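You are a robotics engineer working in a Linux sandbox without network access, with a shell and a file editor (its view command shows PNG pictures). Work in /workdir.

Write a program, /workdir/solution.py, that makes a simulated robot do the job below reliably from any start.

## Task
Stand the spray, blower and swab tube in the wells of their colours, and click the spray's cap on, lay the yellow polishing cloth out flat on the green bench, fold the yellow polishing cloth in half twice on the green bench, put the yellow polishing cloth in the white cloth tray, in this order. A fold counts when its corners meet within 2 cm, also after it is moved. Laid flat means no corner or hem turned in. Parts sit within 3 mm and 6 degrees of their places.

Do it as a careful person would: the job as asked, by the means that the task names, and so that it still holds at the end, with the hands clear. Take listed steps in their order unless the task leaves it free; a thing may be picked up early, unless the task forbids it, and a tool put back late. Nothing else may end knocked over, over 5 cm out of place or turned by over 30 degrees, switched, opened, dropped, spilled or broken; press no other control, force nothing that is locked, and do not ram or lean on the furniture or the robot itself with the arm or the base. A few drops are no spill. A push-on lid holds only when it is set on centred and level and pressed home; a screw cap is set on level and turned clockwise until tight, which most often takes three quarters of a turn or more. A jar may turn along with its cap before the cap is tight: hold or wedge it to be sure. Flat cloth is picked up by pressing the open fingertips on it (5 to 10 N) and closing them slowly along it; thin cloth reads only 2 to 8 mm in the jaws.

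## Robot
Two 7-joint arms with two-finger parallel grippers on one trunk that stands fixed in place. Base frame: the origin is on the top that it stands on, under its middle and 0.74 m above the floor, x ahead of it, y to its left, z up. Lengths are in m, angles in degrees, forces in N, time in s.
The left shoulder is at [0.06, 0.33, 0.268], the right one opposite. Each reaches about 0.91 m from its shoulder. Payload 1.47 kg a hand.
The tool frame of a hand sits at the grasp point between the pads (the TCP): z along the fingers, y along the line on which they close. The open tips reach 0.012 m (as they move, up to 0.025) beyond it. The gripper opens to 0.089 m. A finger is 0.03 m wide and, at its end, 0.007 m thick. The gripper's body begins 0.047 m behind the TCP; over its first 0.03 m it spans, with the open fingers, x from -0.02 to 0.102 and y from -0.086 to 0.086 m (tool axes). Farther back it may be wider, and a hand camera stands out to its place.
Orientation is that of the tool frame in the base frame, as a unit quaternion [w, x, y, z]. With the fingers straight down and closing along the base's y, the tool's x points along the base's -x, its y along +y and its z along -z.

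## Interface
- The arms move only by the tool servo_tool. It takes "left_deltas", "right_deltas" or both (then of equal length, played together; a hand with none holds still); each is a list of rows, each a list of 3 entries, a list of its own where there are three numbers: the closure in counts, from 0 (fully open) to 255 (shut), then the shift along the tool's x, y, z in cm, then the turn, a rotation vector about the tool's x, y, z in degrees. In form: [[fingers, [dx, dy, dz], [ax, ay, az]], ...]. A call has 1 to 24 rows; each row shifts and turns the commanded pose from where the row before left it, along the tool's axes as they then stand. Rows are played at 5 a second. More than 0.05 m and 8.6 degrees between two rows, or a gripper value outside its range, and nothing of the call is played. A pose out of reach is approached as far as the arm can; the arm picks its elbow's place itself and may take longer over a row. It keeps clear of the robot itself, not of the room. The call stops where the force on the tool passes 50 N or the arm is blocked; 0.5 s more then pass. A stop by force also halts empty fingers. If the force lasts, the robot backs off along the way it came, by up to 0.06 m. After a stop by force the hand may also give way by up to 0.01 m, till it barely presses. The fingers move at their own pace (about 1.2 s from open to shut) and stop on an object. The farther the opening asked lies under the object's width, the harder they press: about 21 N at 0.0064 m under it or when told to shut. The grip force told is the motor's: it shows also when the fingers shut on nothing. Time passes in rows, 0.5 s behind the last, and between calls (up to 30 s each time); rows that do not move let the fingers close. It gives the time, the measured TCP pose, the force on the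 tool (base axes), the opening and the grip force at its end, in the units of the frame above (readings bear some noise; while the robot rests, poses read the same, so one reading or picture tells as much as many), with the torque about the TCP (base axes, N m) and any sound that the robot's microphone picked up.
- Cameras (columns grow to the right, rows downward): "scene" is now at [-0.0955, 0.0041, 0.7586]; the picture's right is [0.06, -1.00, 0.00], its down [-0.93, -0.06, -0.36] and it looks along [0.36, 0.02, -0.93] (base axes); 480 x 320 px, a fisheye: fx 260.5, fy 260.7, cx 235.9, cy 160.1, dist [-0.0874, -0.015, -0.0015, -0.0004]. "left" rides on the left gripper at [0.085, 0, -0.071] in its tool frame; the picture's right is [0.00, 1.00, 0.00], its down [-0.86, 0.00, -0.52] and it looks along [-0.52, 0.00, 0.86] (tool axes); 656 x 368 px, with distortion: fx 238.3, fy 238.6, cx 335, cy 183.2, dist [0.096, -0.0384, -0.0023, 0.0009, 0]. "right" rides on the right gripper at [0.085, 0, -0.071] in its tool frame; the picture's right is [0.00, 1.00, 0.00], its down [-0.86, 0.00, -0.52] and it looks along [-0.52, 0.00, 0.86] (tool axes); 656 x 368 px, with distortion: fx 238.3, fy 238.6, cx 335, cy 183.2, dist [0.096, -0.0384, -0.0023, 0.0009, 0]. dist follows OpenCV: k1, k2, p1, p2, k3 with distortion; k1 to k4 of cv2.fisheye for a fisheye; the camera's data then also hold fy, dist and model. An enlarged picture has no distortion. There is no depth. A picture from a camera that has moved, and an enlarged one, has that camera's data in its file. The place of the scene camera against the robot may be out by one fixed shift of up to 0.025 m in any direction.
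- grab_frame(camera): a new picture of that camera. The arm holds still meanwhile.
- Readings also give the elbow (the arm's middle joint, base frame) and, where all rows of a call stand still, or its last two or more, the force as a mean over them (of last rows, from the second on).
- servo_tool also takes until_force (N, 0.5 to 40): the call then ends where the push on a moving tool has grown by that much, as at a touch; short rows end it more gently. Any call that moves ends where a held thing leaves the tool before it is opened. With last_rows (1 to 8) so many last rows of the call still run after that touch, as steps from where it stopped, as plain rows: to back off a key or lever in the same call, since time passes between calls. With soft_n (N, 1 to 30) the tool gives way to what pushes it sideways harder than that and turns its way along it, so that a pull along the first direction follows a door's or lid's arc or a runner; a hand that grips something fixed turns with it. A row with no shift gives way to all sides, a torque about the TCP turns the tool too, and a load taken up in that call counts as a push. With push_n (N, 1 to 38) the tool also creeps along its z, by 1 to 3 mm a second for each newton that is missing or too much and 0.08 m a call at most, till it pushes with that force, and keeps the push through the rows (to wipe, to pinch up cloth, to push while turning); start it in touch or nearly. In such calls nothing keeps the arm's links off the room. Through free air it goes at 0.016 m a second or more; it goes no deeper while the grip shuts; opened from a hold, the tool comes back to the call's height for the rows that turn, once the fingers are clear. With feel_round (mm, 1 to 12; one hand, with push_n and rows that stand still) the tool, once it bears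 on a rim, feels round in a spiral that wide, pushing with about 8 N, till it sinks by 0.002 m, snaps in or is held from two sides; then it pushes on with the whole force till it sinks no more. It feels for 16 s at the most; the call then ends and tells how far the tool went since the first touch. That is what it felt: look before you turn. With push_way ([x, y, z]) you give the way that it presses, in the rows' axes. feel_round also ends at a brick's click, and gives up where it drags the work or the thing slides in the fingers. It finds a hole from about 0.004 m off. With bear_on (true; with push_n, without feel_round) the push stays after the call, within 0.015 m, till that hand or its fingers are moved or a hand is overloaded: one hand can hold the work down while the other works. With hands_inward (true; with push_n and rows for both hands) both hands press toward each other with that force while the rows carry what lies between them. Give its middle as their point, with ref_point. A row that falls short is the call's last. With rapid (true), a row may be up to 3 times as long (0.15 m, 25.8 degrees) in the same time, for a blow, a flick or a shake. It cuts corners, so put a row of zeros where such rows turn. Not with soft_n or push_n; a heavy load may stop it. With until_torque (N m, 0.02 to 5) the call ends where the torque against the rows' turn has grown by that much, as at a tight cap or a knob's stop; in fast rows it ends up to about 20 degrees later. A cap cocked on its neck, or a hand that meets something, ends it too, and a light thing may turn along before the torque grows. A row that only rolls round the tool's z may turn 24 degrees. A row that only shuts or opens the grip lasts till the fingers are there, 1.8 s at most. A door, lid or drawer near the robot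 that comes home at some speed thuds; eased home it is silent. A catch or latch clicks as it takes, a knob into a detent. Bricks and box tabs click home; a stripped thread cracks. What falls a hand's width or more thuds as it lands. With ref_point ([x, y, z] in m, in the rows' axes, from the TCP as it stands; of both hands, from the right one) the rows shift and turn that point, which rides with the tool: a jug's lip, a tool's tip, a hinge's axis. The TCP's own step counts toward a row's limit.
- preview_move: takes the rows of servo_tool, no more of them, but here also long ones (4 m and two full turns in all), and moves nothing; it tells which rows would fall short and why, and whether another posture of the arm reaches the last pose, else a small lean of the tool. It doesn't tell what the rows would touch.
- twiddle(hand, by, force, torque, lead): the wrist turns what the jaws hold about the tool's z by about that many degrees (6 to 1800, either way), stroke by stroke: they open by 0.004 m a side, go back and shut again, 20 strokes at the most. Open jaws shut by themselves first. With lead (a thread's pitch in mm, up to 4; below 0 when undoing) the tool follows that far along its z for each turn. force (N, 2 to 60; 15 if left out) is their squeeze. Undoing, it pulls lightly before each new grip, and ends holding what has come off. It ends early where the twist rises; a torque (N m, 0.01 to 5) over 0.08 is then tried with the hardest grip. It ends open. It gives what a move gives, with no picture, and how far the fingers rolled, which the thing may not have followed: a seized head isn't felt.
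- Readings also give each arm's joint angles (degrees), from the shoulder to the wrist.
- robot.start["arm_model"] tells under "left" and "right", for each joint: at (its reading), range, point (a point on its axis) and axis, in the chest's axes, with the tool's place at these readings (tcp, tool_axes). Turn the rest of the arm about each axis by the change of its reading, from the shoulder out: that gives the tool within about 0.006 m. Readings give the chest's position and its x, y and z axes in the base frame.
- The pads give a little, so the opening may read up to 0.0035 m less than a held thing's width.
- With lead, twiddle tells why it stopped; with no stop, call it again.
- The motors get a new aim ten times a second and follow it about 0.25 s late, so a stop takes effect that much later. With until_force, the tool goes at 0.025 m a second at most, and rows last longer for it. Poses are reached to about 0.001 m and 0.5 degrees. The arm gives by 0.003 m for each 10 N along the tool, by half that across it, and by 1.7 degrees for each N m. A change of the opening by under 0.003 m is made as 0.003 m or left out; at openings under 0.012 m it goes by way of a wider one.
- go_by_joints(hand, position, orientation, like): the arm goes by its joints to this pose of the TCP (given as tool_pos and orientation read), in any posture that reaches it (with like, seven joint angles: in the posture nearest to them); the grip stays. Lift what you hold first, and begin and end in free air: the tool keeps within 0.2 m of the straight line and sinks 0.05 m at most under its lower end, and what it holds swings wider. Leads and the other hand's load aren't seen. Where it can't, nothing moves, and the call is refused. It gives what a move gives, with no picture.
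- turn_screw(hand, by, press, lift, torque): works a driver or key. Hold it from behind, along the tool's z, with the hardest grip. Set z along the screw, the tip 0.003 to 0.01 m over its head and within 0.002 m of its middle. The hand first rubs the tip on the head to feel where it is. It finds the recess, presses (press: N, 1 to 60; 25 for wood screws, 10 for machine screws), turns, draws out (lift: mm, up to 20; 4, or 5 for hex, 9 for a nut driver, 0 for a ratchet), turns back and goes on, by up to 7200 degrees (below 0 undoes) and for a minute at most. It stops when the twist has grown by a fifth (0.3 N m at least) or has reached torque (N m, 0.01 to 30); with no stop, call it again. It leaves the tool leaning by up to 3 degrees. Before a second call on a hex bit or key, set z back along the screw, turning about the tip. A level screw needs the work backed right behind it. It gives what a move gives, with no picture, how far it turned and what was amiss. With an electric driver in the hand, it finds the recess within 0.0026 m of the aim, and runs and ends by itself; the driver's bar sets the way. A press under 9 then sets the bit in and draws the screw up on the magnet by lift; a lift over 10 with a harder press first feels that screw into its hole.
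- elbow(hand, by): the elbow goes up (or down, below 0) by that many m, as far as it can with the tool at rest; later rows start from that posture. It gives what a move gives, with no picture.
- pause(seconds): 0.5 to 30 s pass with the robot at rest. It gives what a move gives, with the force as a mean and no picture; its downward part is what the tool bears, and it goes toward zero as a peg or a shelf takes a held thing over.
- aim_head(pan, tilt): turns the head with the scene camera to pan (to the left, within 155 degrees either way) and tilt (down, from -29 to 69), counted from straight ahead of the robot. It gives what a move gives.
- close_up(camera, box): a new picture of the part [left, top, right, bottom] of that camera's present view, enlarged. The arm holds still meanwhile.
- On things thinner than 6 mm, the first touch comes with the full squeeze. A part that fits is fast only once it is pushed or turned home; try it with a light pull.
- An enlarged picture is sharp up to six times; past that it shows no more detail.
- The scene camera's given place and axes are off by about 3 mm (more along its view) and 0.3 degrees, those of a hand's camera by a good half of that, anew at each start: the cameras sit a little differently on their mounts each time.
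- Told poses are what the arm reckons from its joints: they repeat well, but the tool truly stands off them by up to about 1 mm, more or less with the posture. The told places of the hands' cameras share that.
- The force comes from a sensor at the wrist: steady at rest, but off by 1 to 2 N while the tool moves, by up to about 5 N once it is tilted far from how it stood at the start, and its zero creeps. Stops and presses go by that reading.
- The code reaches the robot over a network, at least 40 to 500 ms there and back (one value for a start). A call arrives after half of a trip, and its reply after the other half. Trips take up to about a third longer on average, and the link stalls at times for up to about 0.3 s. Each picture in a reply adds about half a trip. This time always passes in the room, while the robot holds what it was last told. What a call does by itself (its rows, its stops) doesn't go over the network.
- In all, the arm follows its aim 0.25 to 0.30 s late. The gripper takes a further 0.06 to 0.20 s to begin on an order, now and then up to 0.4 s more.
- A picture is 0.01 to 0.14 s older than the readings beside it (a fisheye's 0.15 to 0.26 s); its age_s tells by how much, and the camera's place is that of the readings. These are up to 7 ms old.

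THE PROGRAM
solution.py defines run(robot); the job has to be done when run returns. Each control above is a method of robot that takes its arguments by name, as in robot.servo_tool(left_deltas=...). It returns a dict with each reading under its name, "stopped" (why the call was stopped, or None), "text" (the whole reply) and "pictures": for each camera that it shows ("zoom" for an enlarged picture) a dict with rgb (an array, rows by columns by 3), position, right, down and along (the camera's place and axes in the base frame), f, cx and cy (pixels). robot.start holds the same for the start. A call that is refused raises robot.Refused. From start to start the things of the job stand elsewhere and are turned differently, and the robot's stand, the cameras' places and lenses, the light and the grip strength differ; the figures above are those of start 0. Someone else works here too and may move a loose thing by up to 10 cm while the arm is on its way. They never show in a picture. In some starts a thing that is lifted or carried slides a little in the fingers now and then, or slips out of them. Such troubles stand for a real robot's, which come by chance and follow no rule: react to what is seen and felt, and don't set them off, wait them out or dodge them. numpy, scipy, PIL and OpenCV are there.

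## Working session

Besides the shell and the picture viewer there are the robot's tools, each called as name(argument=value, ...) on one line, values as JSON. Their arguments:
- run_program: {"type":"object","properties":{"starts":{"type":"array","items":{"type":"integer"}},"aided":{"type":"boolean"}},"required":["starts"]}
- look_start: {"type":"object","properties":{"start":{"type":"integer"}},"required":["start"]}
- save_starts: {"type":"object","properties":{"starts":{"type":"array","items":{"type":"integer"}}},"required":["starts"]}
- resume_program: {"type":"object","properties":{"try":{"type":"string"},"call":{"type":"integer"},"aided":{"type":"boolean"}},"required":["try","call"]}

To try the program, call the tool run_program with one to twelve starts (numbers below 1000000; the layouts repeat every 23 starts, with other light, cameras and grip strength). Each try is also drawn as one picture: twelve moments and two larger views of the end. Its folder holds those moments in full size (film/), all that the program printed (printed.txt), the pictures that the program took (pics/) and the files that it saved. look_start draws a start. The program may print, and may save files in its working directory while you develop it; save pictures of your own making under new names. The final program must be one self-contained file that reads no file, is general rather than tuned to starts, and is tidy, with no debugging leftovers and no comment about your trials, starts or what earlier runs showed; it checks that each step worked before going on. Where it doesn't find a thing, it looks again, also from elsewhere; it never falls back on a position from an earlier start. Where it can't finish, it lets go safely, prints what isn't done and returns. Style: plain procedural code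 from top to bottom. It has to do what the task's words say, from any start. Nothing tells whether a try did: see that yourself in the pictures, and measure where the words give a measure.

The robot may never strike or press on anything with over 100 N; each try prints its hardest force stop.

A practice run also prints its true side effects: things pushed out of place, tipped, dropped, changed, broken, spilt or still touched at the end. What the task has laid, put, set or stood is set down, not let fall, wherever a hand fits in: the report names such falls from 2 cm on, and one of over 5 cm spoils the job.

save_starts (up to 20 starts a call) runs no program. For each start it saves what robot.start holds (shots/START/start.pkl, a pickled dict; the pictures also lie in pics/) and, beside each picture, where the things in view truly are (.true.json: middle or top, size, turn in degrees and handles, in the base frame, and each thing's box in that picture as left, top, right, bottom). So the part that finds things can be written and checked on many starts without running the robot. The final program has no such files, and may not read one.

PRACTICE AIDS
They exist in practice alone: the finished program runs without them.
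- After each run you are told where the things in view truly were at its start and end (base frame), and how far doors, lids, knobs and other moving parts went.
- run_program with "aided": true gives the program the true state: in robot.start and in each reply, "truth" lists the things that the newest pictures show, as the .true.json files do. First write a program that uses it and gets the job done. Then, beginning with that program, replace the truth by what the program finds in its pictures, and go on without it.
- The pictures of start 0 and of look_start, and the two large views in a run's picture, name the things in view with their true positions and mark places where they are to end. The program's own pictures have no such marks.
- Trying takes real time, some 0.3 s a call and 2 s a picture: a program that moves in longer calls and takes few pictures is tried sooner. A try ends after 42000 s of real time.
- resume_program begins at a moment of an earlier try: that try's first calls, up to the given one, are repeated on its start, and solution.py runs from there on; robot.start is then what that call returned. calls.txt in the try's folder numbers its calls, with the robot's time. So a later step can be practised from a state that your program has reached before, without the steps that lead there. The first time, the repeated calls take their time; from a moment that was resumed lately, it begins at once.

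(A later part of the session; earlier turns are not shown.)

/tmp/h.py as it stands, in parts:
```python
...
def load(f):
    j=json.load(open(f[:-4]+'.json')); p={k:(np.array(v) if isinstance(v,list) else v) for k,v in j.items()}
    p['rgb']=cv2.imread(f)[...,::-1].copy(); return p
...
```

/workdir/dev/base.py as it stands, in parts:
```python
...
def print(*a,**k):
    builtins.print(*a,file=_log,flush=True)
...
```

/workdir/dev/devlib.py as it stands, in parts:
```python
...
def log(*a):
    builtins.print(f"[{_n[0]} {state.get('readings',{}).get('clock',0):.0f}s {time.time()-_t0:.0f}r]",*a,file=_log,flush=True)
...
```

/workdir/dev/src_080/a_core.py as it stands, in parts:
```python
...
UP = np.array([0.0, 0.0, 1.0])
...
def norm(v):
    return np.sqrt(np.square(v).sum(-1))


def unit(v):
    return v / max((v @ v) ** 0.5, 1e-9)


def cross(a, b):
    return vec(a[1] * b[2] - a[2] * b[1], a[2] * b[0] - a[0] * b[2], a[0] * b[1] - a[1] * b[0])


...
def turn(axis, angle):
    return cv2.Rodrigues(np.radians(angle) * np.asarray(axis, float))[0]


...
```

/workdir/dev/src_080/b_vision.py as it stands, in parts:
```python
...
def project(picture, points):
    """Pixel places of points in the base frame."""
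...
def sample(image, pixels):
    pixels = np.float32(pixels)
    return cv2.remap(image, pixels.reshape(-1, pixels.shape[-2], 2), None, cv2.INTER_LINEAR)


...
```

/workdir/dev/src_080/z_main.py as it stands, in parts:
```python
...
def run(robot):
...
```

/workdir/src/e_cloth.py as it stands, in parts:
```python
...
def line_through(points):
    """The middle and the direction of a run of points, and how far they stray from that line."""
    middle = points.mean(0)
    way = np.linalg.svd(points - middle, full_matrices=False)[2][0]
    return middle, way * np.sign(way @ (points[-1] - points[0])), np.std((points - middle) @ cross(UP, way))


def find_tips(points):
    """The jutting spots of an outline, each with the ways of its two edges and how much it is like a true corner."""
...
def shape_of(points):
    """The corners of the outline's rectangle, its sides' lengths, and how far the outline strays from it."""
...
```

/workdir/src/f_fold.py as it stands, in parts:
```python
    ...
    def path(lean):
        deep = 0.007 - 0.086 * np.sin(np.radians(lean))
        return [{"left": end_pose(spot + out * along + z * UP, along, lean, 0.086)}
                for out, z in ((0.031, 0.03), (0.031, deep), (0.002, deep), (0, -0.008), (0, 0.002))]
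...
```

View /tmp/v.png

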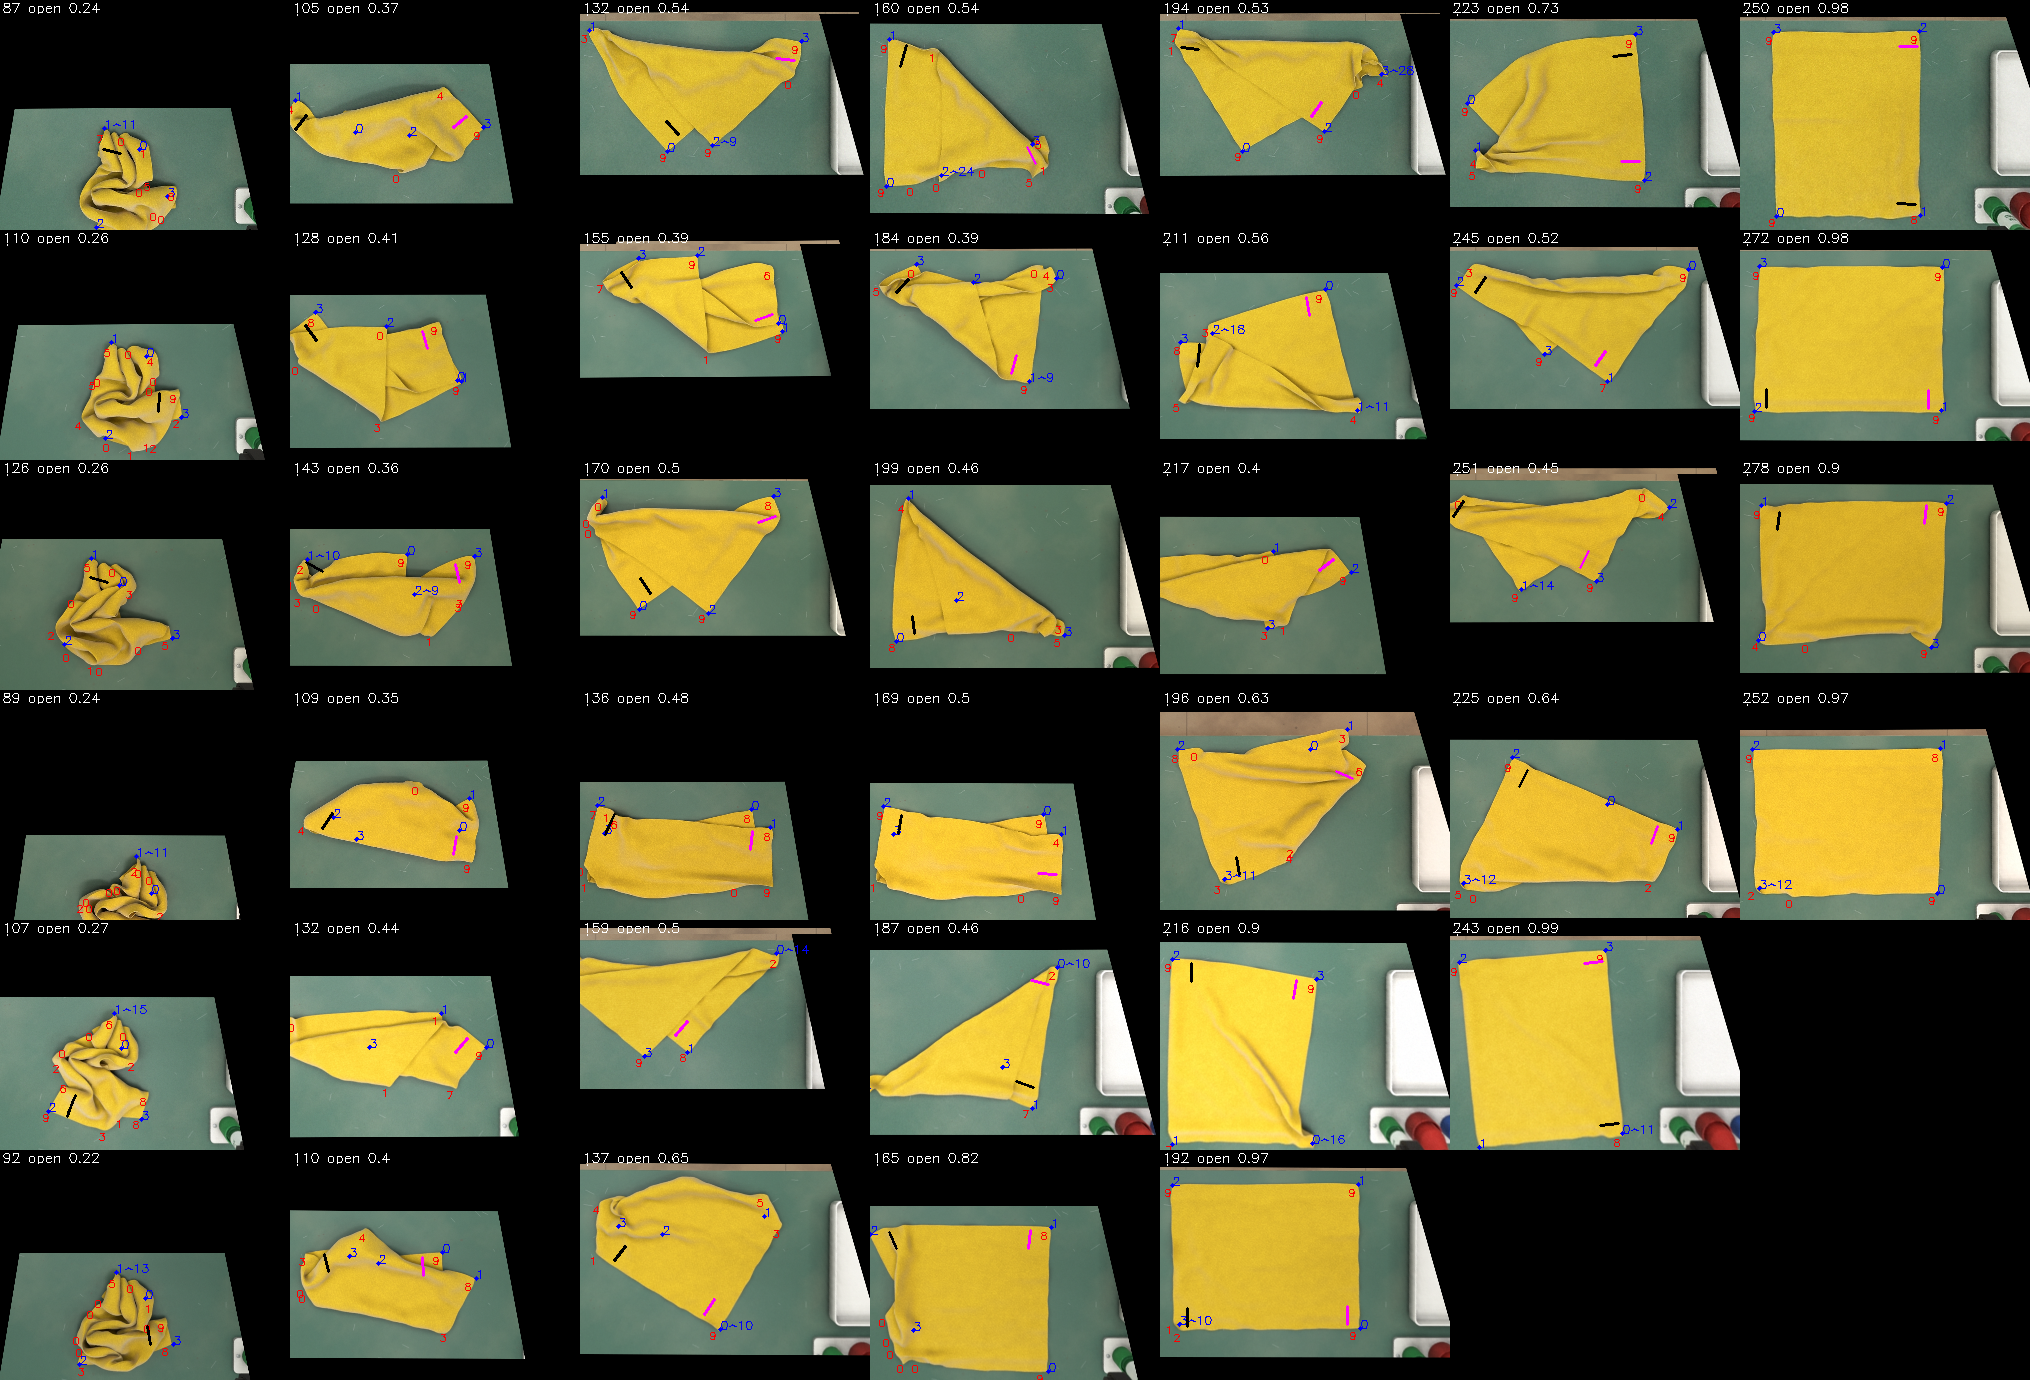

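```bash
cd /workdir; python3 - <<'P'
import re,glob,numpy as np
for d in sorted(glob.glob('runs/080_*')+glob.glob('runs/082_*')):
    seq=[]
    for l in open(d+'/log.txt'):
        m=re.match(r'\[(\d+) .*?\] (FLAT|FOLD1|FOLD2|END) (\[\[.*?\]\])',l)
        if m:
            k=np.array(eval(m[3]))
            if m[2]=='FLAT': seq=[]
            seq.append(k)
            if m[2]=='END':
                f1=seq[1]; far=np.argsort(-f1[:,0])[:2]
                D=np.linalg.norm(k[:,None]-k,axis=2); Dxy=np.linalg.norm(k[:,None,:2]-k[:,:2],axis=2)
                t=np.argmax(k[:,2])
                print(d[5:],'z',[s[:,2].tolist() for s in seq],'far',far,'3d',round(D.max()),'xy',round(Dxy.max()))
P
```

```text
080_start10 z [[1, 10, 4, 1], [1, 6, 4, 1], [1, 19, 1, 2], [6, 22, 5, 7]] far [0 1] 3d 25 xy 20
080_start11 z [[1, 6, 1, 1], [1, 4, 3, 1], [3, 6, 1, 3], [8, 12, 5, 7]] far [0 1] 3d 8 xy 4
080_start12 z [[1, 1, 1, 3], [3, 1, 4, 8], [6, 4, 3, 1], [11, 9, 7, 5]] far [1 0] 3d 7 xy 4
080_start13 z [[7, 6, 3, 1], [1, 7, 6, 2], [5, 1, 11, 6], [8, 5, 15, 12]] far [3 2] 3d 13 xy 8
080_start14 z [[1, 1, 1, 1], [1, 3, 8, 7], [3, 1, 10, 10], [7, 5, 14, 13]] far [3 2] 3d 9 xy 4
080_start15 z [[3, 1, 6, 4], [1, 3, 5, 1], [2, 1, 10, 7], [7, 5, 14, 10]] far [3 2] 3d 12 xy 8
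080_start6 z [[1, 1, 1, 1], [2, 3, 2, 1], [5, 7, 1, 3], [10, 12, 5, 7]] far [0 1] 3d 7 xy 5
080_start9 z [[1, 8, 1, 7], [1, 9, 9, 7], [6, 1, 15, 13], [11, 5, 18, 16]] far [2 3] 3d 15 xy 9
082_start16 z [[1, 9, 1, 12], [6, 1, 5, 11], [9, 3, 2, 0], [14, 9, 6, 5]] far [1 0] 3d 11 xy 6
082_start17 z [[1, 1, 6, 2], [1, 3, 6, 1], [3, 1, 9, 4], [7, 5, 14, 8]] far [3 2] 3d 10 xy 5
082_start19 z [[11, 2, 5, 1], [7, 1, 3, 5], [1, 3, 6, 8], [5, 7, 12, 14]] far [2 3] 3d 10 xy 7
082_start20 z [[1, 1, 16, 1], [3, 1, 1, 3], [6, 4, 3, 1], [10, 8, 7, 5]] far [1 0] 3d 8 xy 7
082_start21 z [[18, 1, 4, 16], [8, 4, 1, 14], [12, 8, 5, 1], [18, 13, 7, 5]] far [1 0] 3d 13 xy 4
082_start22 z [[2, 1, 1, 10], [3, 1, 1, 13], [7, 5, 3, 1], [10, 9, 7, 5]] far [1 0] 3d 6 xy 4
082_start25 z [[8, 9, 6, 8], [1, 12, 10, 1], [9, 21, 1, 7], [13, 25, 5, 11]] far [0 1] 3d 21 xy 7
082_start27 z [[7, 7, 1, 1], [1, 8, 3, 1], [4, 11, 1, 3], [7, 16, 5, 6]] far [1 0] 3d 12 xy 8
082_start30 z [[1, 1, 5, 2], [3, 1, 1, 7], [6, 4, 3, 1], [14, 10, 7, 5]] far [1 0] 3d 9 xy 6
082_start32 z [[11, 1, 6, 9], [1, 5, 9, 1], [3, 1, 13, 4], [7, 5, 16, 7]] far [3 2] 3d 11 xy 4
082_start33 z [[1, 6, 9, 2], [6, 5, 1, 6], [1, 3, 4, 10], [5, 7, 9, 15]] far [2 3] 3d 15 xy 11
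082_start41 z [[5, 14, 3, 1], [1, 11, 6, 5], [8, 17, 1, 3], [16, 21, 8, 9]] far [0 1] 3d 36 xy 34
```

```bash
cd /workdir; cat > dev/mkset.py <<'P'
# gathers the cloth pictures of many runs as metric top views (1 mm) + outline + true corners
exec(open('/workdir/dev/off.py').read())
S=[]
for d in sorted(glob.glob('/workdir/runs/0[5-9]*')):
    if not os.path.exists(d+'/out.pkl'): continue
    try: o=pickle.load(open(d+'/out.pkl','rb'))
    except Exception as e: continue
    for s in o.get('shots',[]):
        if s.get('truth') is None or s.get('pts') is None or s['pic']['f']<300: continue
        S.append(dict(run=d[14:],call=s['call'],pic=s['pic'],pts=s['pts'],k=np.array(s['truth']['own_corners']),open=s['truth']['lies_open'],state={k:o['state'][k] for k in ('bench','tray','wells','things','bench_colour')}))
pickle.dump(S,open('/workdir/dev/set.pkl','wb')); print(len(S))
import collections; print(collections.Counter(s['run'][:3] for s in S))
P
python3 dev/mkset.py; ls -la dev/set.pkl; free -g | head -2
```

```text
671
Counter({'082': 237, '069': 107, '080': 103, '067': 66, '051': 51, '079': 15, '078': 13, '068': 10, '081': 8, '073': 6, '074': 6, '065': 5, '072': 5, '077': 5, '064': 4, '053': 3, '056': 3, '063': 3, '066': 3, '052': 2, '061': 2, '062': 2, '075': 2, '076': 2, '054': 1, '055': 1, '057': 1, '058': 1, '059': 1, '060': 1, '070': 1, '071': 1})
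-rw-r--r-- 1 agent agent 504725248 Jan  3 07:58 dev/set.pkl
               total        used        free      shared  buff/cache   available
Mem:               3           0           2           0           1           3
```

```bash
cd /workdir; cat > dev/ds.py <<'P'
exec(open('/workdir/dev/off.py').read())
S=pickle.load(open('/workdir/dev/set.pkl','rb'))
def get(run,call): return min((s for s in S if s['run']==run),key=lambda s:abs(s['call']-call))
def top(s,c=None,half=.24,cell=.001):
    c=s['pts'].mean(0) if c is None else c
    x,y=np.mgrid[half:-half:-cell,half:-half:-cell]
    im=sample(np.float32(s['pic']['rgb']),project(s['pic'],np.stack([x+c[0],y+c[1],0*x+.003],-1)))
    uv=lambda q:(int((c[1]+half-q[1])/cell),int((c[0]+half-q[0])/cell))
    return im,uv
P
cat > /tmp/a.py <<'P'
exec(open('/workdir/dev/ds.py').read())
T=[]
for r,c in [('082_start17',132),('082_start27',128),('082_start33',170),('082_start41',175),('082_start32',136),('082_start19',159)]:
    s=get(r,c); im,uv=top(s,half=.25,cell=.0008); print(s['pic']['f'],s['pic']['rgb'].shape,s['pic']['position'])
    g=cv2.GaussianBlur(im[...,0]+im[...,1],(0,0),1); m=np.median(g[im[...,0]>1.6*im[...,2]])
    T.append(np.uint8(np.clip((g/m-.7)/.45,0,1)*255)[90:-90])
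cv2.imwrite('/tmp/v.png',np.vstack([np.hstack(T[:3]),np.hstack(T[3:])]))
P
python3 /tmp/a.py
```

```text
532.0 (373, 656, 3) [0.5569 0.1616 0.4955]
677.7 (373, 656, 3) [0.5588 0.1621 0.5005]
567.9 (373, 656, 3) [0.5589 0.1576 0.499 ]
492.7 (373, 656, 3) [0.5584 0.16   0.499 ]
772.3 (373, 656, 3) [0.5609 0.1595 0.4998]
534.4 (373, 656, 3) [0.5593 0.1621 0.5004]
```

View /tmp/v.png

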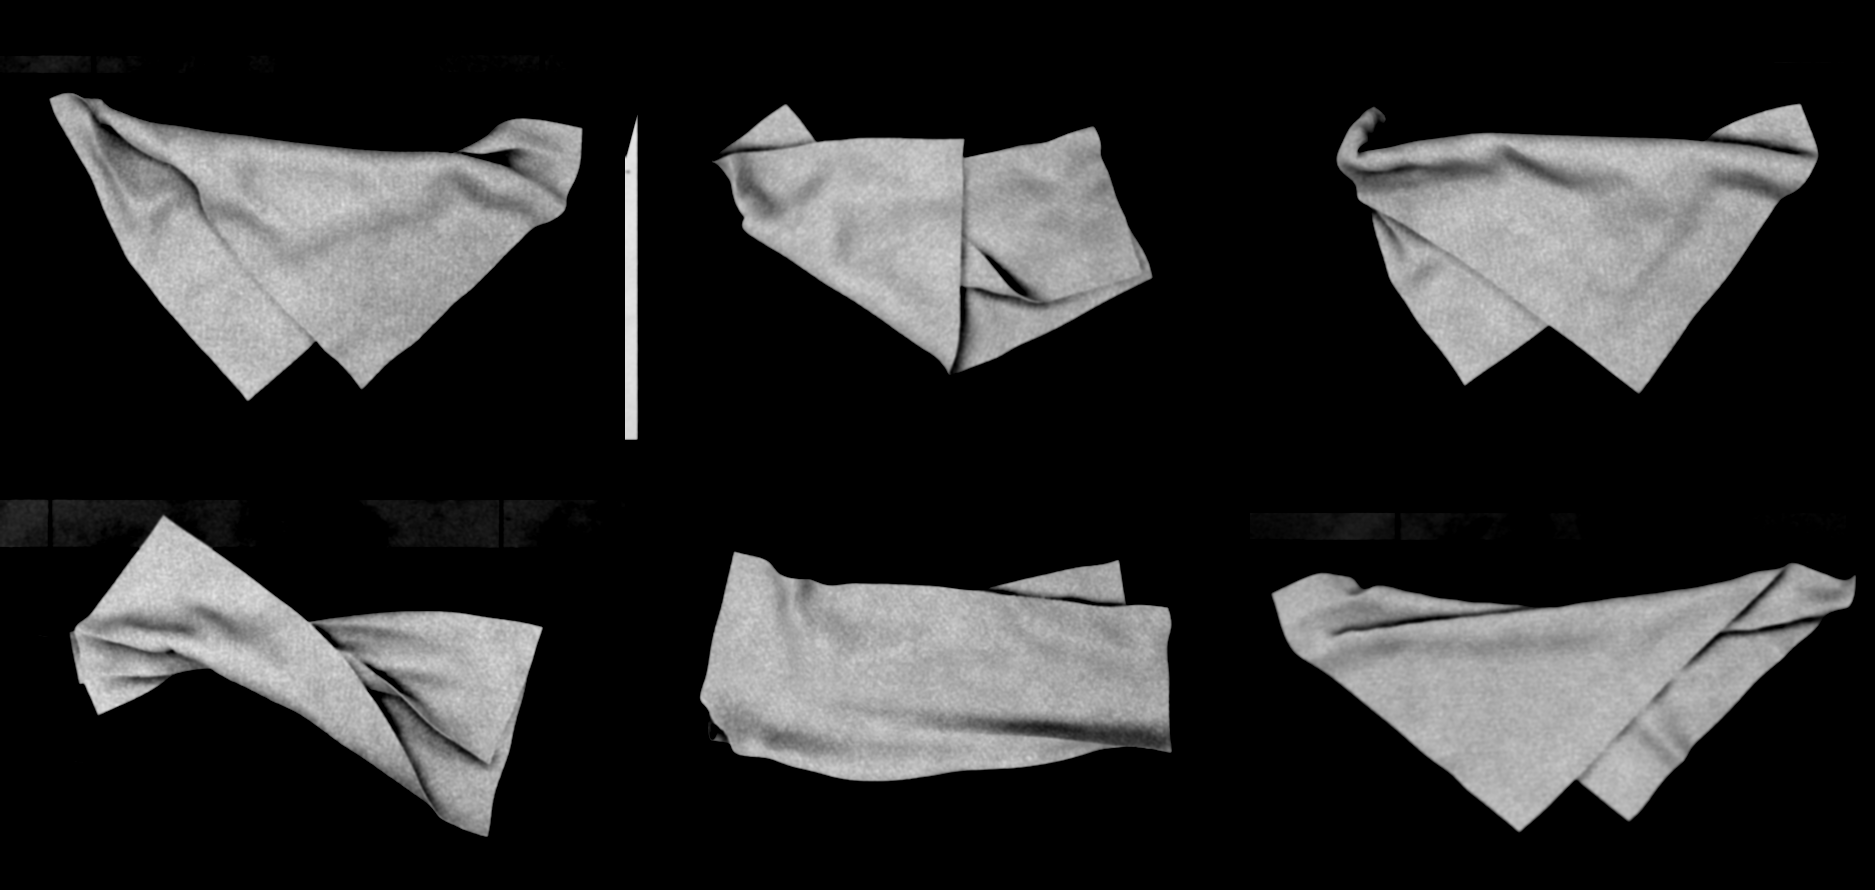

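```bash
cd /workdir; cat > /tmp/a.py <<'P'
exec(open('/workdir/dev/off.py').read())
T=[];C=[]
for d in sorted(glob.glob('/workdir/runs/08*')):
    if not os.path.exists(d+'/corners.pkl'): continue
    for s in pickle.load(open(d+'/corners.pkl','rb')):
        if not s['truth']: continue
        k=np.array(s['truth']['own_corners']); c=s['corners'][s['k']]; o=np.argsort(norm(k-c))[:2]; gap=norm(k[o[0]]-k[o[1]])
        C.append((gap,d[14:],s,k[o],c))
C.sort(key=lambda c:-c[0]); print(len(C),[round(c[0]*1000) for c in C])
for gap,n,s,k,c in C[:32]:
    u=unit(s['corners'][1-s['k']]-c); v=unit(s['corners'][3-s['k']]-c); cell=.0004
    a,b=np.mgrid[-.01:.075:cell,-.01:.075:cell]
    im=sample(np.float32(s['pic']['rgb']),project(s['pic'],c+a[...,None]*u+b[...,None]*v+.003*UP))
    g=cv2.GaussianBlur(im[...,0]+im[...,1],(0,0),1); m=np.median(g[im[...,0]>1.6*im[...,2]])
    t=cv2.cvtColor(np.uint8(np.clip((g/m-.6)/.55,0,1)*255),cv2.COLOR_GRAY2BGR)
    for q in k: cv2.circle(t,(int(((q-c)@v+.01)/cell),int(((q-c)@u+.01)/cell)),3,(0,0,255),-1)
    cv2.putText(t,f"{n[:3]}_{n[9:]} k{s['k']} {gap*1000:.0f} z{k[:,2].max()*1000:.0f}",(20,205),0,.5,(255,0,0),1); T.append(t)
cv2.imwrite('/tmp/v.png',np.vstack([np.hstack(T[i:i+8]) for i in range(0,len(T),8)]))
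P
python3 /tmp/a.py
```

```text
50 [54, 29, 26, 24, 19, 16, 16, 15, 14, 13, 12, 12, 12, 11, 11, 9, 9, 8, 8, 8, 7, 7, 7, 7, 6, 6, 6, 6, 6, 6, 6, 6, 5, 5, 5, 5, 5, 4, 4, 4, 4, 4, 3, 3, 2, 2, 2, 2, 2, 2]
```

View /tmp/v.png

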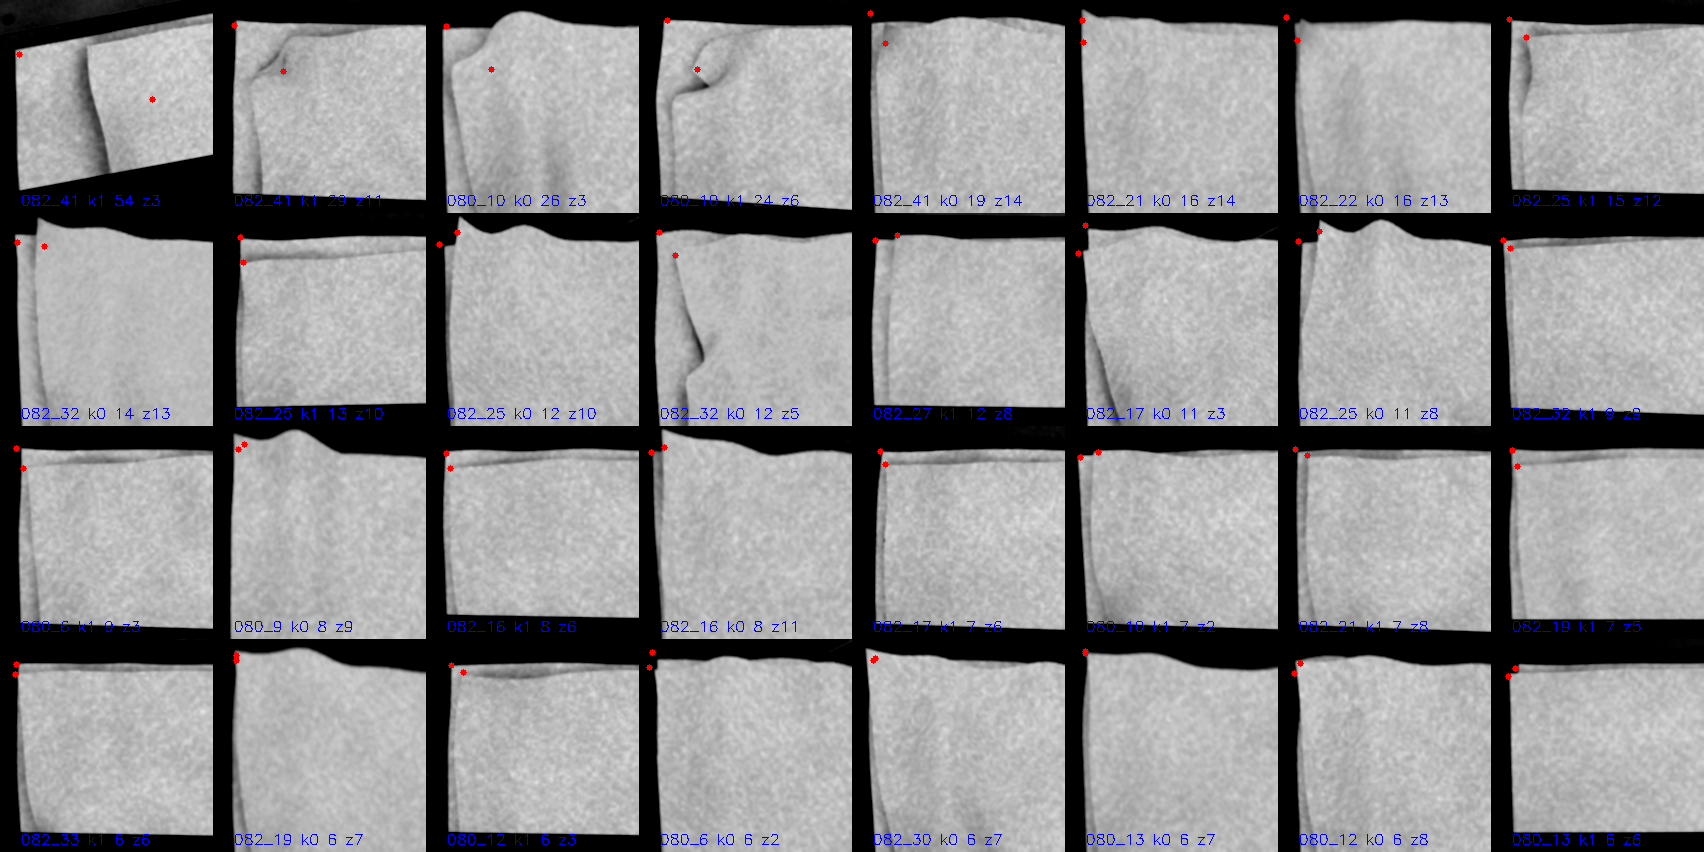

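```bash
cd /workdir; cat > /tmp/a.py <<'P'
exec(open('/workdir/dev/ds.py').read())
T=[]
def strip(run,lo,hi,idx):
  for s in S:
    if s['run']==run and lo<=s['call']<=hi and (s['open']>.55 or s['call']<300):
        k=s['k'][idx]; im,uv=top(s,k,.06,.0006); t=np.ascontiguousarray(np.uint8(np.clip(im,0,255))[...,::-1])
        cv2.circle(t,uv(k),2,(255,0,0),-1); cv2.putText(t,f"{run[9:]}@{s['call']} z{k[2]*1000:.0f} o{s['open']}",(2,12),0,.45,(255,255,255),1); T.append(t[:200,:200])
strip('082_start41',120,430,1); strip('082_start41',930,1125,1); strip('082_start41',1320,1470,1)
T+=[0*T[0]]*(-len(T)%9)
cv2.imwrite('/tmp/v.png',np.vstack([np.hstack(T[i:i+9]) for i in range(0,len(T),9)]))
P
python3 /tmp/a.py; grep -E "STROKE|TURN" runs/082_start41/log.txt | cut -c1-80
```

```text
[991 2130s 9417r] STROKE [306, -66] 9
[996 2140s 9441r] STROKE [585, 301] 14
[1007 2160s 9473r] TURN
[1350 2868s 11765r] STROKE [563, -55] 10
[1355 2879s 11780r] STROKE [569, 323] 9
[1392 2962s 11953r] STROKE [296, 291] 10
[1401 2980s 11976r] TURN
[1459 3108s 12328r] STROKE [577, 289] 9
```

View /tmp/v.png

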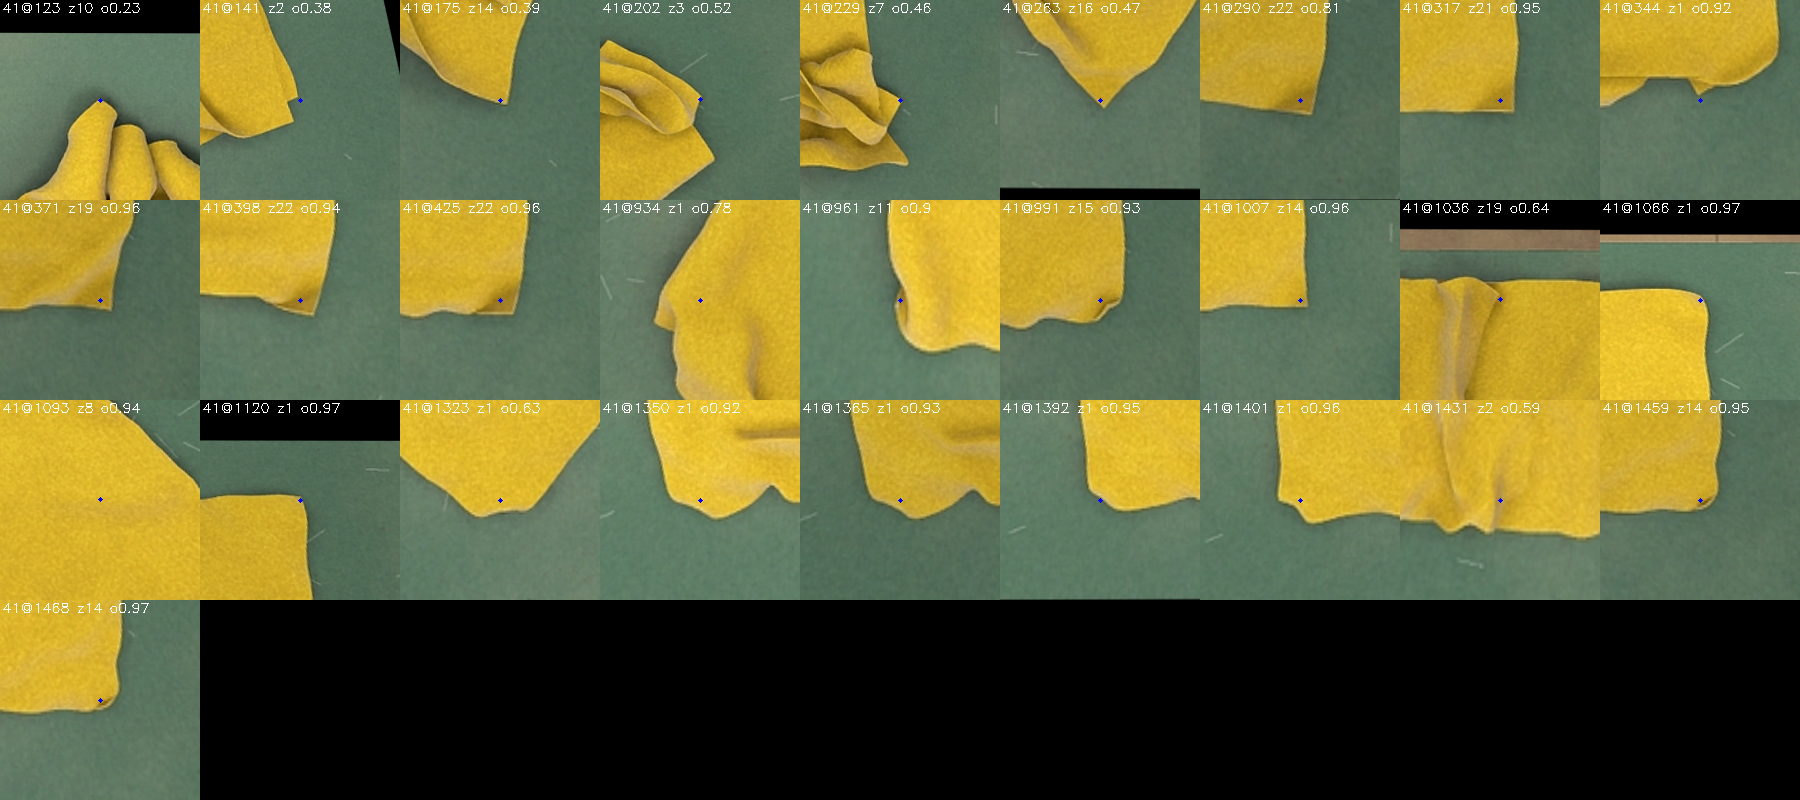

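```bash
cd /workdir
cat > /tmp/a.py <<'P'
exec(open('/workdir/dev/ds.py').read())
R=[]
for si,s in enumerate(S):
    if not .29<s['open']<.88: continue
    r=shape_of(s['pts'])
    if r[2]<.016 and min(r[1])<.17: continue
    rgb=np.float32(s['pic']['rgb']); g=cv2.GaussianBlur(rgb[...,0]+rgb[...,1],(0,0),.8)
    def G(p): return sample(g,project(s['pic'],p))
    inner=s['pts']+.012*np.cross(UP,np.array([unit(v) for v in np.roll(s['pts'],-3,0)-np.roll(s['pts'],3,0)]))
    outer=2*s['pts']-inner; outer=s['pts']+3*(outer-s['pts'])
    m=np.median(G(inner[None]))
    for t in find_tips(s['pts']):
        if t['worth']<.5: continue
        d=norm((s['k']-t['point'])[:,:2]); true=d.min()<.012
        f=[]
        for way in (1,-1):
            run=s['pts'].take(t['index']+way*np.arange(5,25),0,mode='wrap'); mid,u,stray=line_through(run); n=way*cross(UP,u)
            prof=G(np.array([run+o*n for o in (-.025,-.005,.0025,.006,.014,.022)])).mean(1)
            f.append([stray*1000,prof[1]/prof[0],prof[2]/prof[5],prof[3]/prof[5],prof[4]/prof[5]])
        a,b=np.mgrid[.005:.06:.001,.005:.06:.001]
        patch=G(t['point']+a[...,None]*t['onward']+b[...,None]*t['back'])/m
        sm=cv2.GaussianBlur(patch,(0,0),2)
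        f=np.array(f)
        R.append(dict(si=si,true=true,t=t,feat=[t['worth'],abs(t['angle']-90),f[:,0].max(),f[:,1].min(),f[:,2].min(),f[:,3].min(),np.abs(f[:,3]-1).max(),sm.std(),np.ptp(sm)]))
pickle.dump(R,open('/tmp/R.pkl','wb'))
X=np.array([r['feat'] for r in R]); y=np.array([r['true'] for r in R]); print(len(y),y.mean())
from scipy.stats import rankdata
for j,n in enumerate('worth dangle stray halo rim2 rim6 |rim6| std ptp'.split()):
    auc=(rankdata(X[:,j])[y].mean()-(y.sum()+1)/2)/(~y).sum()
    print(n,round(auc,2),np.percentile(X[y,j],[10,25,50,75,90]).round(3),np.percentile(X[~y,j],[10,25,50,75,90]).round(3))
P
python3 /tmp/a.py
```

```text
424 0.6933962264150944
worth 0.67 [0.687 0.859 0.957 1.    1.   ] [0.551 0.632 0.794 0.991 1.   ]
dangle 0.32 [ 0.502  1.342  3.66   7.99  12.834] [ 1.197  3.765  7.634 14.053 18.151]
stray 0.39 [0.26  0.377 0.591 1.1   2.381] [0.328 0.494 0.883 1.541 2.076]
halo 0.76 [0.837 0.896 0.931 0.96  0.979] [0.675 0.803 0.859 0.902 0.957]
rim2 0.59 [0.948 0.981 0.992 1.003 1.015] [0.863 0.936 0.98  1.007 1.034]
rim6 0.57 [0.96  0.982 0.994 1.005 1.016] [0.886 0.948 0.989 1.007 1.033]
|rim6| 0.26 [0.007 0.012 0.02  0.037 0.077] [0.012 0.025 0.06  0.096 0.156]
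std 0.36 [0.009 0.012 0.025 0.051 0.084] [0.013 0.024 0.039 0.068 0.086]
ptp 0.39 [0.049 0.063 0.133 0.279 0.49 ] [0.068 0.118 0.18  0.333 0.501]
```

```bash
cd /workdir; cat > /tmp/a.py <<'P'
exec(open('/workdir/dev/off.py').read())
R=[]
for d in sorted(glob.glob('/workdir/runs/069*')+glob.glob('/workdir/runs/08[02]*')+glob.glob('/workdir/runs/067*')):
    o=pickle.load(open(d+'/out.pkl','rb')); V=cv2.imread(d+'/views.png'); sh=o['shots']
    for i,(s,n) in enumerate(zip(sh,sh[1:])):
        if not s['truth'] or not n['truth'] or s['pts'] is None or s['truth']['lies_open']>.88: continue
        t=V[i//5*300:i//5*300+300,i%5*400:i%5*400+400]
        inside=np.zeros((300,400),np.uint8); cv2.fillPoly(inside,[np.int32(np.c_[(.46-s['pts'][:,1])*500,(.65-s['pts'][:,0])*500])],1); inside=cv2.dilate(inside,np.ones((5,5)))
        spots=[]
        for col in ((0,0,0),(255,0,255)):
            yy,xx=np.nonzero((t==col).all(-1)&(inside>0))
            if len(yy)>15: spots.append(np.c_[.65-yy/500,.46-xx/500,0*xx])
        if len(spots)<2: continue
        rgb=np.float32(s['pic']['rgb']); g=np.log(cv2.GaussianBlur(rgb[...,0]+rgb[...,1],(0,0),1.5)); e=np.hypot(*np.gradient(g))*s['pic']['f']/500
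        k=np.array(s['truth']['own_corners']); info=[]
        for sp in spots:
            c=sp.mean(0); u=np.linalg.svd(sp-c,full_matrices=False)[2][0]; q=s['pts'][np.argmin(norm(s['pts']-c))]
            ends=[c+u*.026,c-u*.026]; u=u if norm(s['pts']-ends[0]).min()<norm(s['pts']-ends[1]).min() else -u
            a,b=np.mgrid[-.028:.018:.001,-.016:.016:.001]; E=sample(e,project(s['pic'],c+a[...,None]*u+b[...,None]*cross(UP,u)+.003*UP))
            dd=norm((k-c)[:,:2]); info.append((np.argmin(dd),dd.min(),np.sort(dd)[1],np.percentile(E,95)))
        R.append((d[14:],s['call'],s['truth']['lies_open'],n['truth']['lies_open'],info))
def kind(info):
    near=[i[1]<.062 for i in info]
    if not all(near): return 'one corner' if any(near) else 'none'
    return 'adjacent' if (info[0][0]-info[1][0])%2 else 'diagonal'
for K in ('adjacent','diagonal','one corner','none'):
    L=sorted([r for r in R if kind(r[4])==K],key=lambda r:max(i[3] for i in r[4])); print(K,len(L))
    print('  ',' '.join(f"{max(i[3] for i in r[4])*1000:.0f}:{r[2]*100:.0f}>{r[3]*100:.0f}" for r in L))
P
python3 /tmp/a.py
```

```text
adjacent 73
   6:88>100 6:83>93 7:50>97 7:59>95 7:78>90 7:80>98 7:67>93 7:65>82 8:61>95 8:81>95 9:80>96 9:64>98 9:60>55 9:64>97 9:73>98 9:51>98 9:64>97 9:57>100 10:55>98 10:51>53 10:70>89 11:54>98 11:53>96 11:52>98 11:65>99 11:46>80 12:55>94 14:56>100 15:53>92 15:41>64 16:52>98 19:65>96 19:54>97 21:53>54 23:57>95 23:82>97 24:79>98 26:51>95 26:43>98 26:47>81 26:44>44 27:32>46 29:76>93 29:49>47 30:54>54 31:50>46 32:50>97 32:41>39 34:49>25 42:63>92 42:43>78 43:55>96 44:53>73 45:46>91 50:39>39 52:50>94 54:50>46 55:39>65 61:47>43 63:56>52 66:47>88 76:40>65 84:55>94 85:45>90 135:39>94 136:43>76 142:37>79 168:46>90 175:43>67 176:50>80 178:45>76 197:44>94 205:47>91
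diagonal 36
   7:51>93 12:48>60 12:40>51 13:49>50 15:48>50 15:51>49 19:35>48 20:51>51 28:39>52 31:50>50 36:45>49 37:44>48 39:44>50 40:76>33 41:52>46 44:51>54 52:54>53 52:46>55 53:46>63 54:39>37 57:52>61 58:51>51 67:40>45 72:29>41 75:52>97 76:38>53 81:32>39 87:39>56 97:46>47 132:46>47 133:44>45 155:39>83 165:33>55 181:37>54 195:34>50 312:36>50
one corner 25
   14:42>52 16:40>46 17:46>51 21:50>63 22:46>45 24:49>49 24:49>46 25:38>39 39:28>44 40:46>47 41:28>46 45:63>64 48:47>49 54:45>47 54:49>49 54:39>52 57:41>39 68:31>55 77:49>46 91:46>46 92:40>41 138:48>50 190:30>32 203:45>57 211:47>94
none 4
   9:63>70 11:50>52 12:48>50 46:39>48
```

```bash
cd /workdir; cat > /tmp/a.py <<'P'
exec(open('/workdir/dev/off.py').read())
C=[]
for d in sorted(glob.glob('/workdir/runs/08*')):
    if not os.path.exists(d+'/corners.pkl'): continue
    for s in pickle.load(open(d+'/corners.pkl','rb')):
        if not s['truth']: continue
        k=np.array(s['truth']['own_corners']); c=s['corners'][s['k']]; o=np.argsort(norm(k-c))[:2]; gap=norm(k[o[0]]-k[o[1]])
        C.append((gap,d[14:],s,k[o],c))
C.sort(key=lambda c:-c[0])
def measure(s,c,u,v,lo,across,along):
    rgb=np.float32(s['pic']['rgb']); g=np.log(rgb[...,0]+rgb[...,1]+1)
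    best=0
    for way in np.arange(-45,46,15):
        n=turn(UP,way)@unit(u+v); t=cross(UP,n)
        mids=c+.003*UP+np.arange(lo,.04,.0005)[:,None]*unit(u+v)
        P=mids[:,None,None]+np.array([-1,1])[:,None,None]*across*n+np.linspace(-along,along,21)[:,None]*t
        val=sample(cv2.GaussianBlur(g,(0,0),across*.7*s['pic']['f']/.37),project(s['pic'],P)).reshape(len(mids),2,21).mean(2)
        best=max(best,(val[:,1]-val[:,0]).max())
    return best
for lo,across,along in((.017,.001,.006),(.017,.0015,.007),(.016,.0008,.007),(.018,.001,.008)):
    print(lo,across,along,' '.join(f"{gap*1000:.0f}:{measure(s,c,unit(s['corners'][1-s['k']]-c),unit(s['corners'][3-s['k']]-c),lo,across,along)*1000:.0f}" for gap,n,s,k,c in C))
P
python3 /tmp/a.py
```

```text
0.017 0.001 0.006 54:171 29:70 26:20 24:88 19:20 16:18 16:20 15:18 14:7 13:16 12:18 12:9 12:17 11:26 11:15 9:17 9:19 8:20 8:17 8:16 7:20 7:21 7:11 7:14 6:19 6:12 6:13 6:20 6:21 6:13 6:20 6:19 5:17 5:16 5:19 5:17 5:14 4:8 4:12 4:17 4:13 4:16 3:15 3:15 2:17 2:13 2:16 2:15 2:18 2:18
0.017 0.0015 0.007 54:177 29:46 26:26 24:101 19:20 16:18 16:24 15:19 14:7 13:19 12:18 12:9 12:15 11:23 11:17 9:15 9:18 8:21 8:14 8:17 7:19 7:18 7:9 7:12 6:14 6:10 6:17 6:23 6:23 6:12 6:22 6:16 5:17 5:15 5:18 5:15 5:14 4:8 4:7 4:16 4:14 4:13 3:16 3:12 2:17 2:11 2:16 2:15 2:15 2:19
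0.016 0.0008 0.007 54:133 29:76 26:35 24:97 19:18 16:16 16:18 15:20 14:8 13:21 12:17 12:9 12:20 11:24 11:14 9:16 9:17 8:19 8:20 8:16 7:20 7:21 7:14 7:15 6:16 6:11 6:16 6:18 6:20 6:15 6:16 6:16 5:18 5:16 5:15 5:16 5:16 4:8 4:13 4:15 4:13 4:14 3:14 3:16 2:15 2:14 2:16 2:17 2:18 2:18
0.018 0.001 0.008 54:134 29:60 26:20 24:102 19:18 16:17 16:19 15:21 14:8 13:19 12:15 12:9 12:13 11:21 11:15 9:14 9:16 8:19 8:14 8:16 7:17 7:19 7:14 7:15 6:16 6:10 6:14 6:18 6:21 6:13 6:18 6:15 5:18 5:14 5:17 5:14 5:15 4:9 4:9 4:16 4:12 4:13 3:15 3:14 2:15 2:11 2:16 2:15 2:16 2:18
```

```bash
cd /workdir; for d in runs/080_* runs/082_*; do grep -A2 -E "FOLD1" $d/log.txt | grep -E "FOLD1|shape" | sed -E 's/.*(gaps \[[^]]*\]).*/\1/; s/.*shape (\[[^]]*\] [0-9]+).*(miss \[[^]]*\]).*/\1 \2/' | paste - - | sed "s|^|${d#runs/} |"; done
```

```text
080_start10 gaps [26, 350, 7, 365]	[375 740s 2656r] shape [145, 368, 146, 383] 6 open 0.51 [[211, 202], [220, 57], [589, 61], [593, 206]]
080_start10 gaps [24, 349, 4, 370]	[617 1217s 4551r] shape [367, 146, 384, 146] 5 open 0.51 [[224, 57], [590, 44], [600, 189], [216, 203]]
080_start11 gaps [5, 366, 5, 373]	[172 299s 831r] shape [145, 370, 147, 384] 4 open 0.51 [[212, 200], [226, 55], [596, 62], [595, 208]]
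080_start12 gaps [6, 371, 6, 364]	[203 403s 1242r] shape [371, 147, 380, 145] 5 open 0.51 [[221, 55], [592, 51], [595, 197], [214, 200]]
080_start13 gaps [6, 367, 6, 371]	[223 464s 1640r] shape [368, 146, 382, 144] 5 open 0.51 [[224, 59], [592, 54], [592, 201], [210, 203]]
080_start14 gaps [4, 367, 2, 369]	[270 504s 1757r] shape [146, 371, 146, 381] 5 open 0.51 [[215, 199], [222, 53], [592, 54], [596, 200]]
080_start15 gaps [2, 367, 5, 371]	[201 361s 1162r] shape [146, 369, 146, 380] 8 open 0.51 [[210, 202], [218, 57], [587, 56], [590, 202]]
080_start6 gaps [9, 359, 6, 373]	[201 415s 1215r] shape [368, 147, 384, 145] 6 open 0.51 [[226, 65], [594, 61], [598, 208], [215, 209]]
080_start9 gaps [8, 370, 41, 338]	[404 796s 2798r] shape [120, 362, 159, 387] 28 open 0.51 [[161, 145], [185, 27], [545, -13], [549, 146]]
080_start9 gaps [8, 366, 2, 367]	[505 995s 3571r] shape [146, 368, 146, 387] 6 open 0.51 [[162, 142], [178, -3], [546, 3], [549, 149]]
082_start16 gaps [8, 368, 8, 364]	[145, 370, 147, 381] 6 miss [6, 1, 1, 5]
082_start17 gaps [11, 357, 7, 373]	[369, 147, 384, 143] 4 miss [2, 4, 3, 3]
082_start19 gaps [6, 373, 7, 365]	[144, 369, 146, 383] 5 miss [2, 1, 1, 3]
082_start20 gaps [3, 369, 3, 367]	[145, 366, 146, 382] 6 miss [4, 2, 1, 6]
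082_start21 gaps [7, 371, 16, 360]	[369, 147, 382, 145] 5 miss [2, 1, 4, 4]
082_start22 gaps [5, 372, 16, 359]	[369, 146, 378, 144] 5 miss [1, 1, 4, 3]
082_start25 gaps [13, 365, 11, 371]	[144, 372, 145, 379] 7 miss [2, 4, 3, 3]
082_start25 gaps [15, 368, 12, 370]	[146, 371, 146, 381] 7 miss [7, 2, 1, 4]
082_start27 gaps [12, 368, 2, 366]	[369, 146, 385, 146] 7 miss [2, 3, 2, 7]
082_start30 gaps [3, 368, 5, 367]	[367, 145, 391, 145] 7 miss [1, 3, 4, 7]
082_start30 gaps [5, 368, 6, 362]	[143, 368, 147, 384] 6 miss [4, 3, 2, 5]
082_start32 gaps [4, 370, 8, 369]	[369, 146, 392, 144] 9 miss [3, 2, 3, 9]
082_start32 gaps [4, 365, 14, 365]	[144, 370, 146, 384] 6 miss [3, 1, 3, 6]
082_start32 gaps [12, 356, 9, 368]	[144, 367, 145, 382] 6 miss [4, 1, 1, 6]
082_start33 gaps [4, 368, 6, 362]	[145, 366, 146, 383] 5 miss [3, 3, 1, 4]
082_start41 gaps [54, 353, 2, 366]	[148, 378, 133, 365] 13 miss [5, 4, 10, 2]
082_start41 gaps [4, 368, 19, 359]	[367, 147, 382, 143] 7 miss [2, 2, 7, 2]
082_start41 gaps [29, 349, 2, 369]	[370, 145, 384, 144] 6 miss [2, 1, 3, 6]
```

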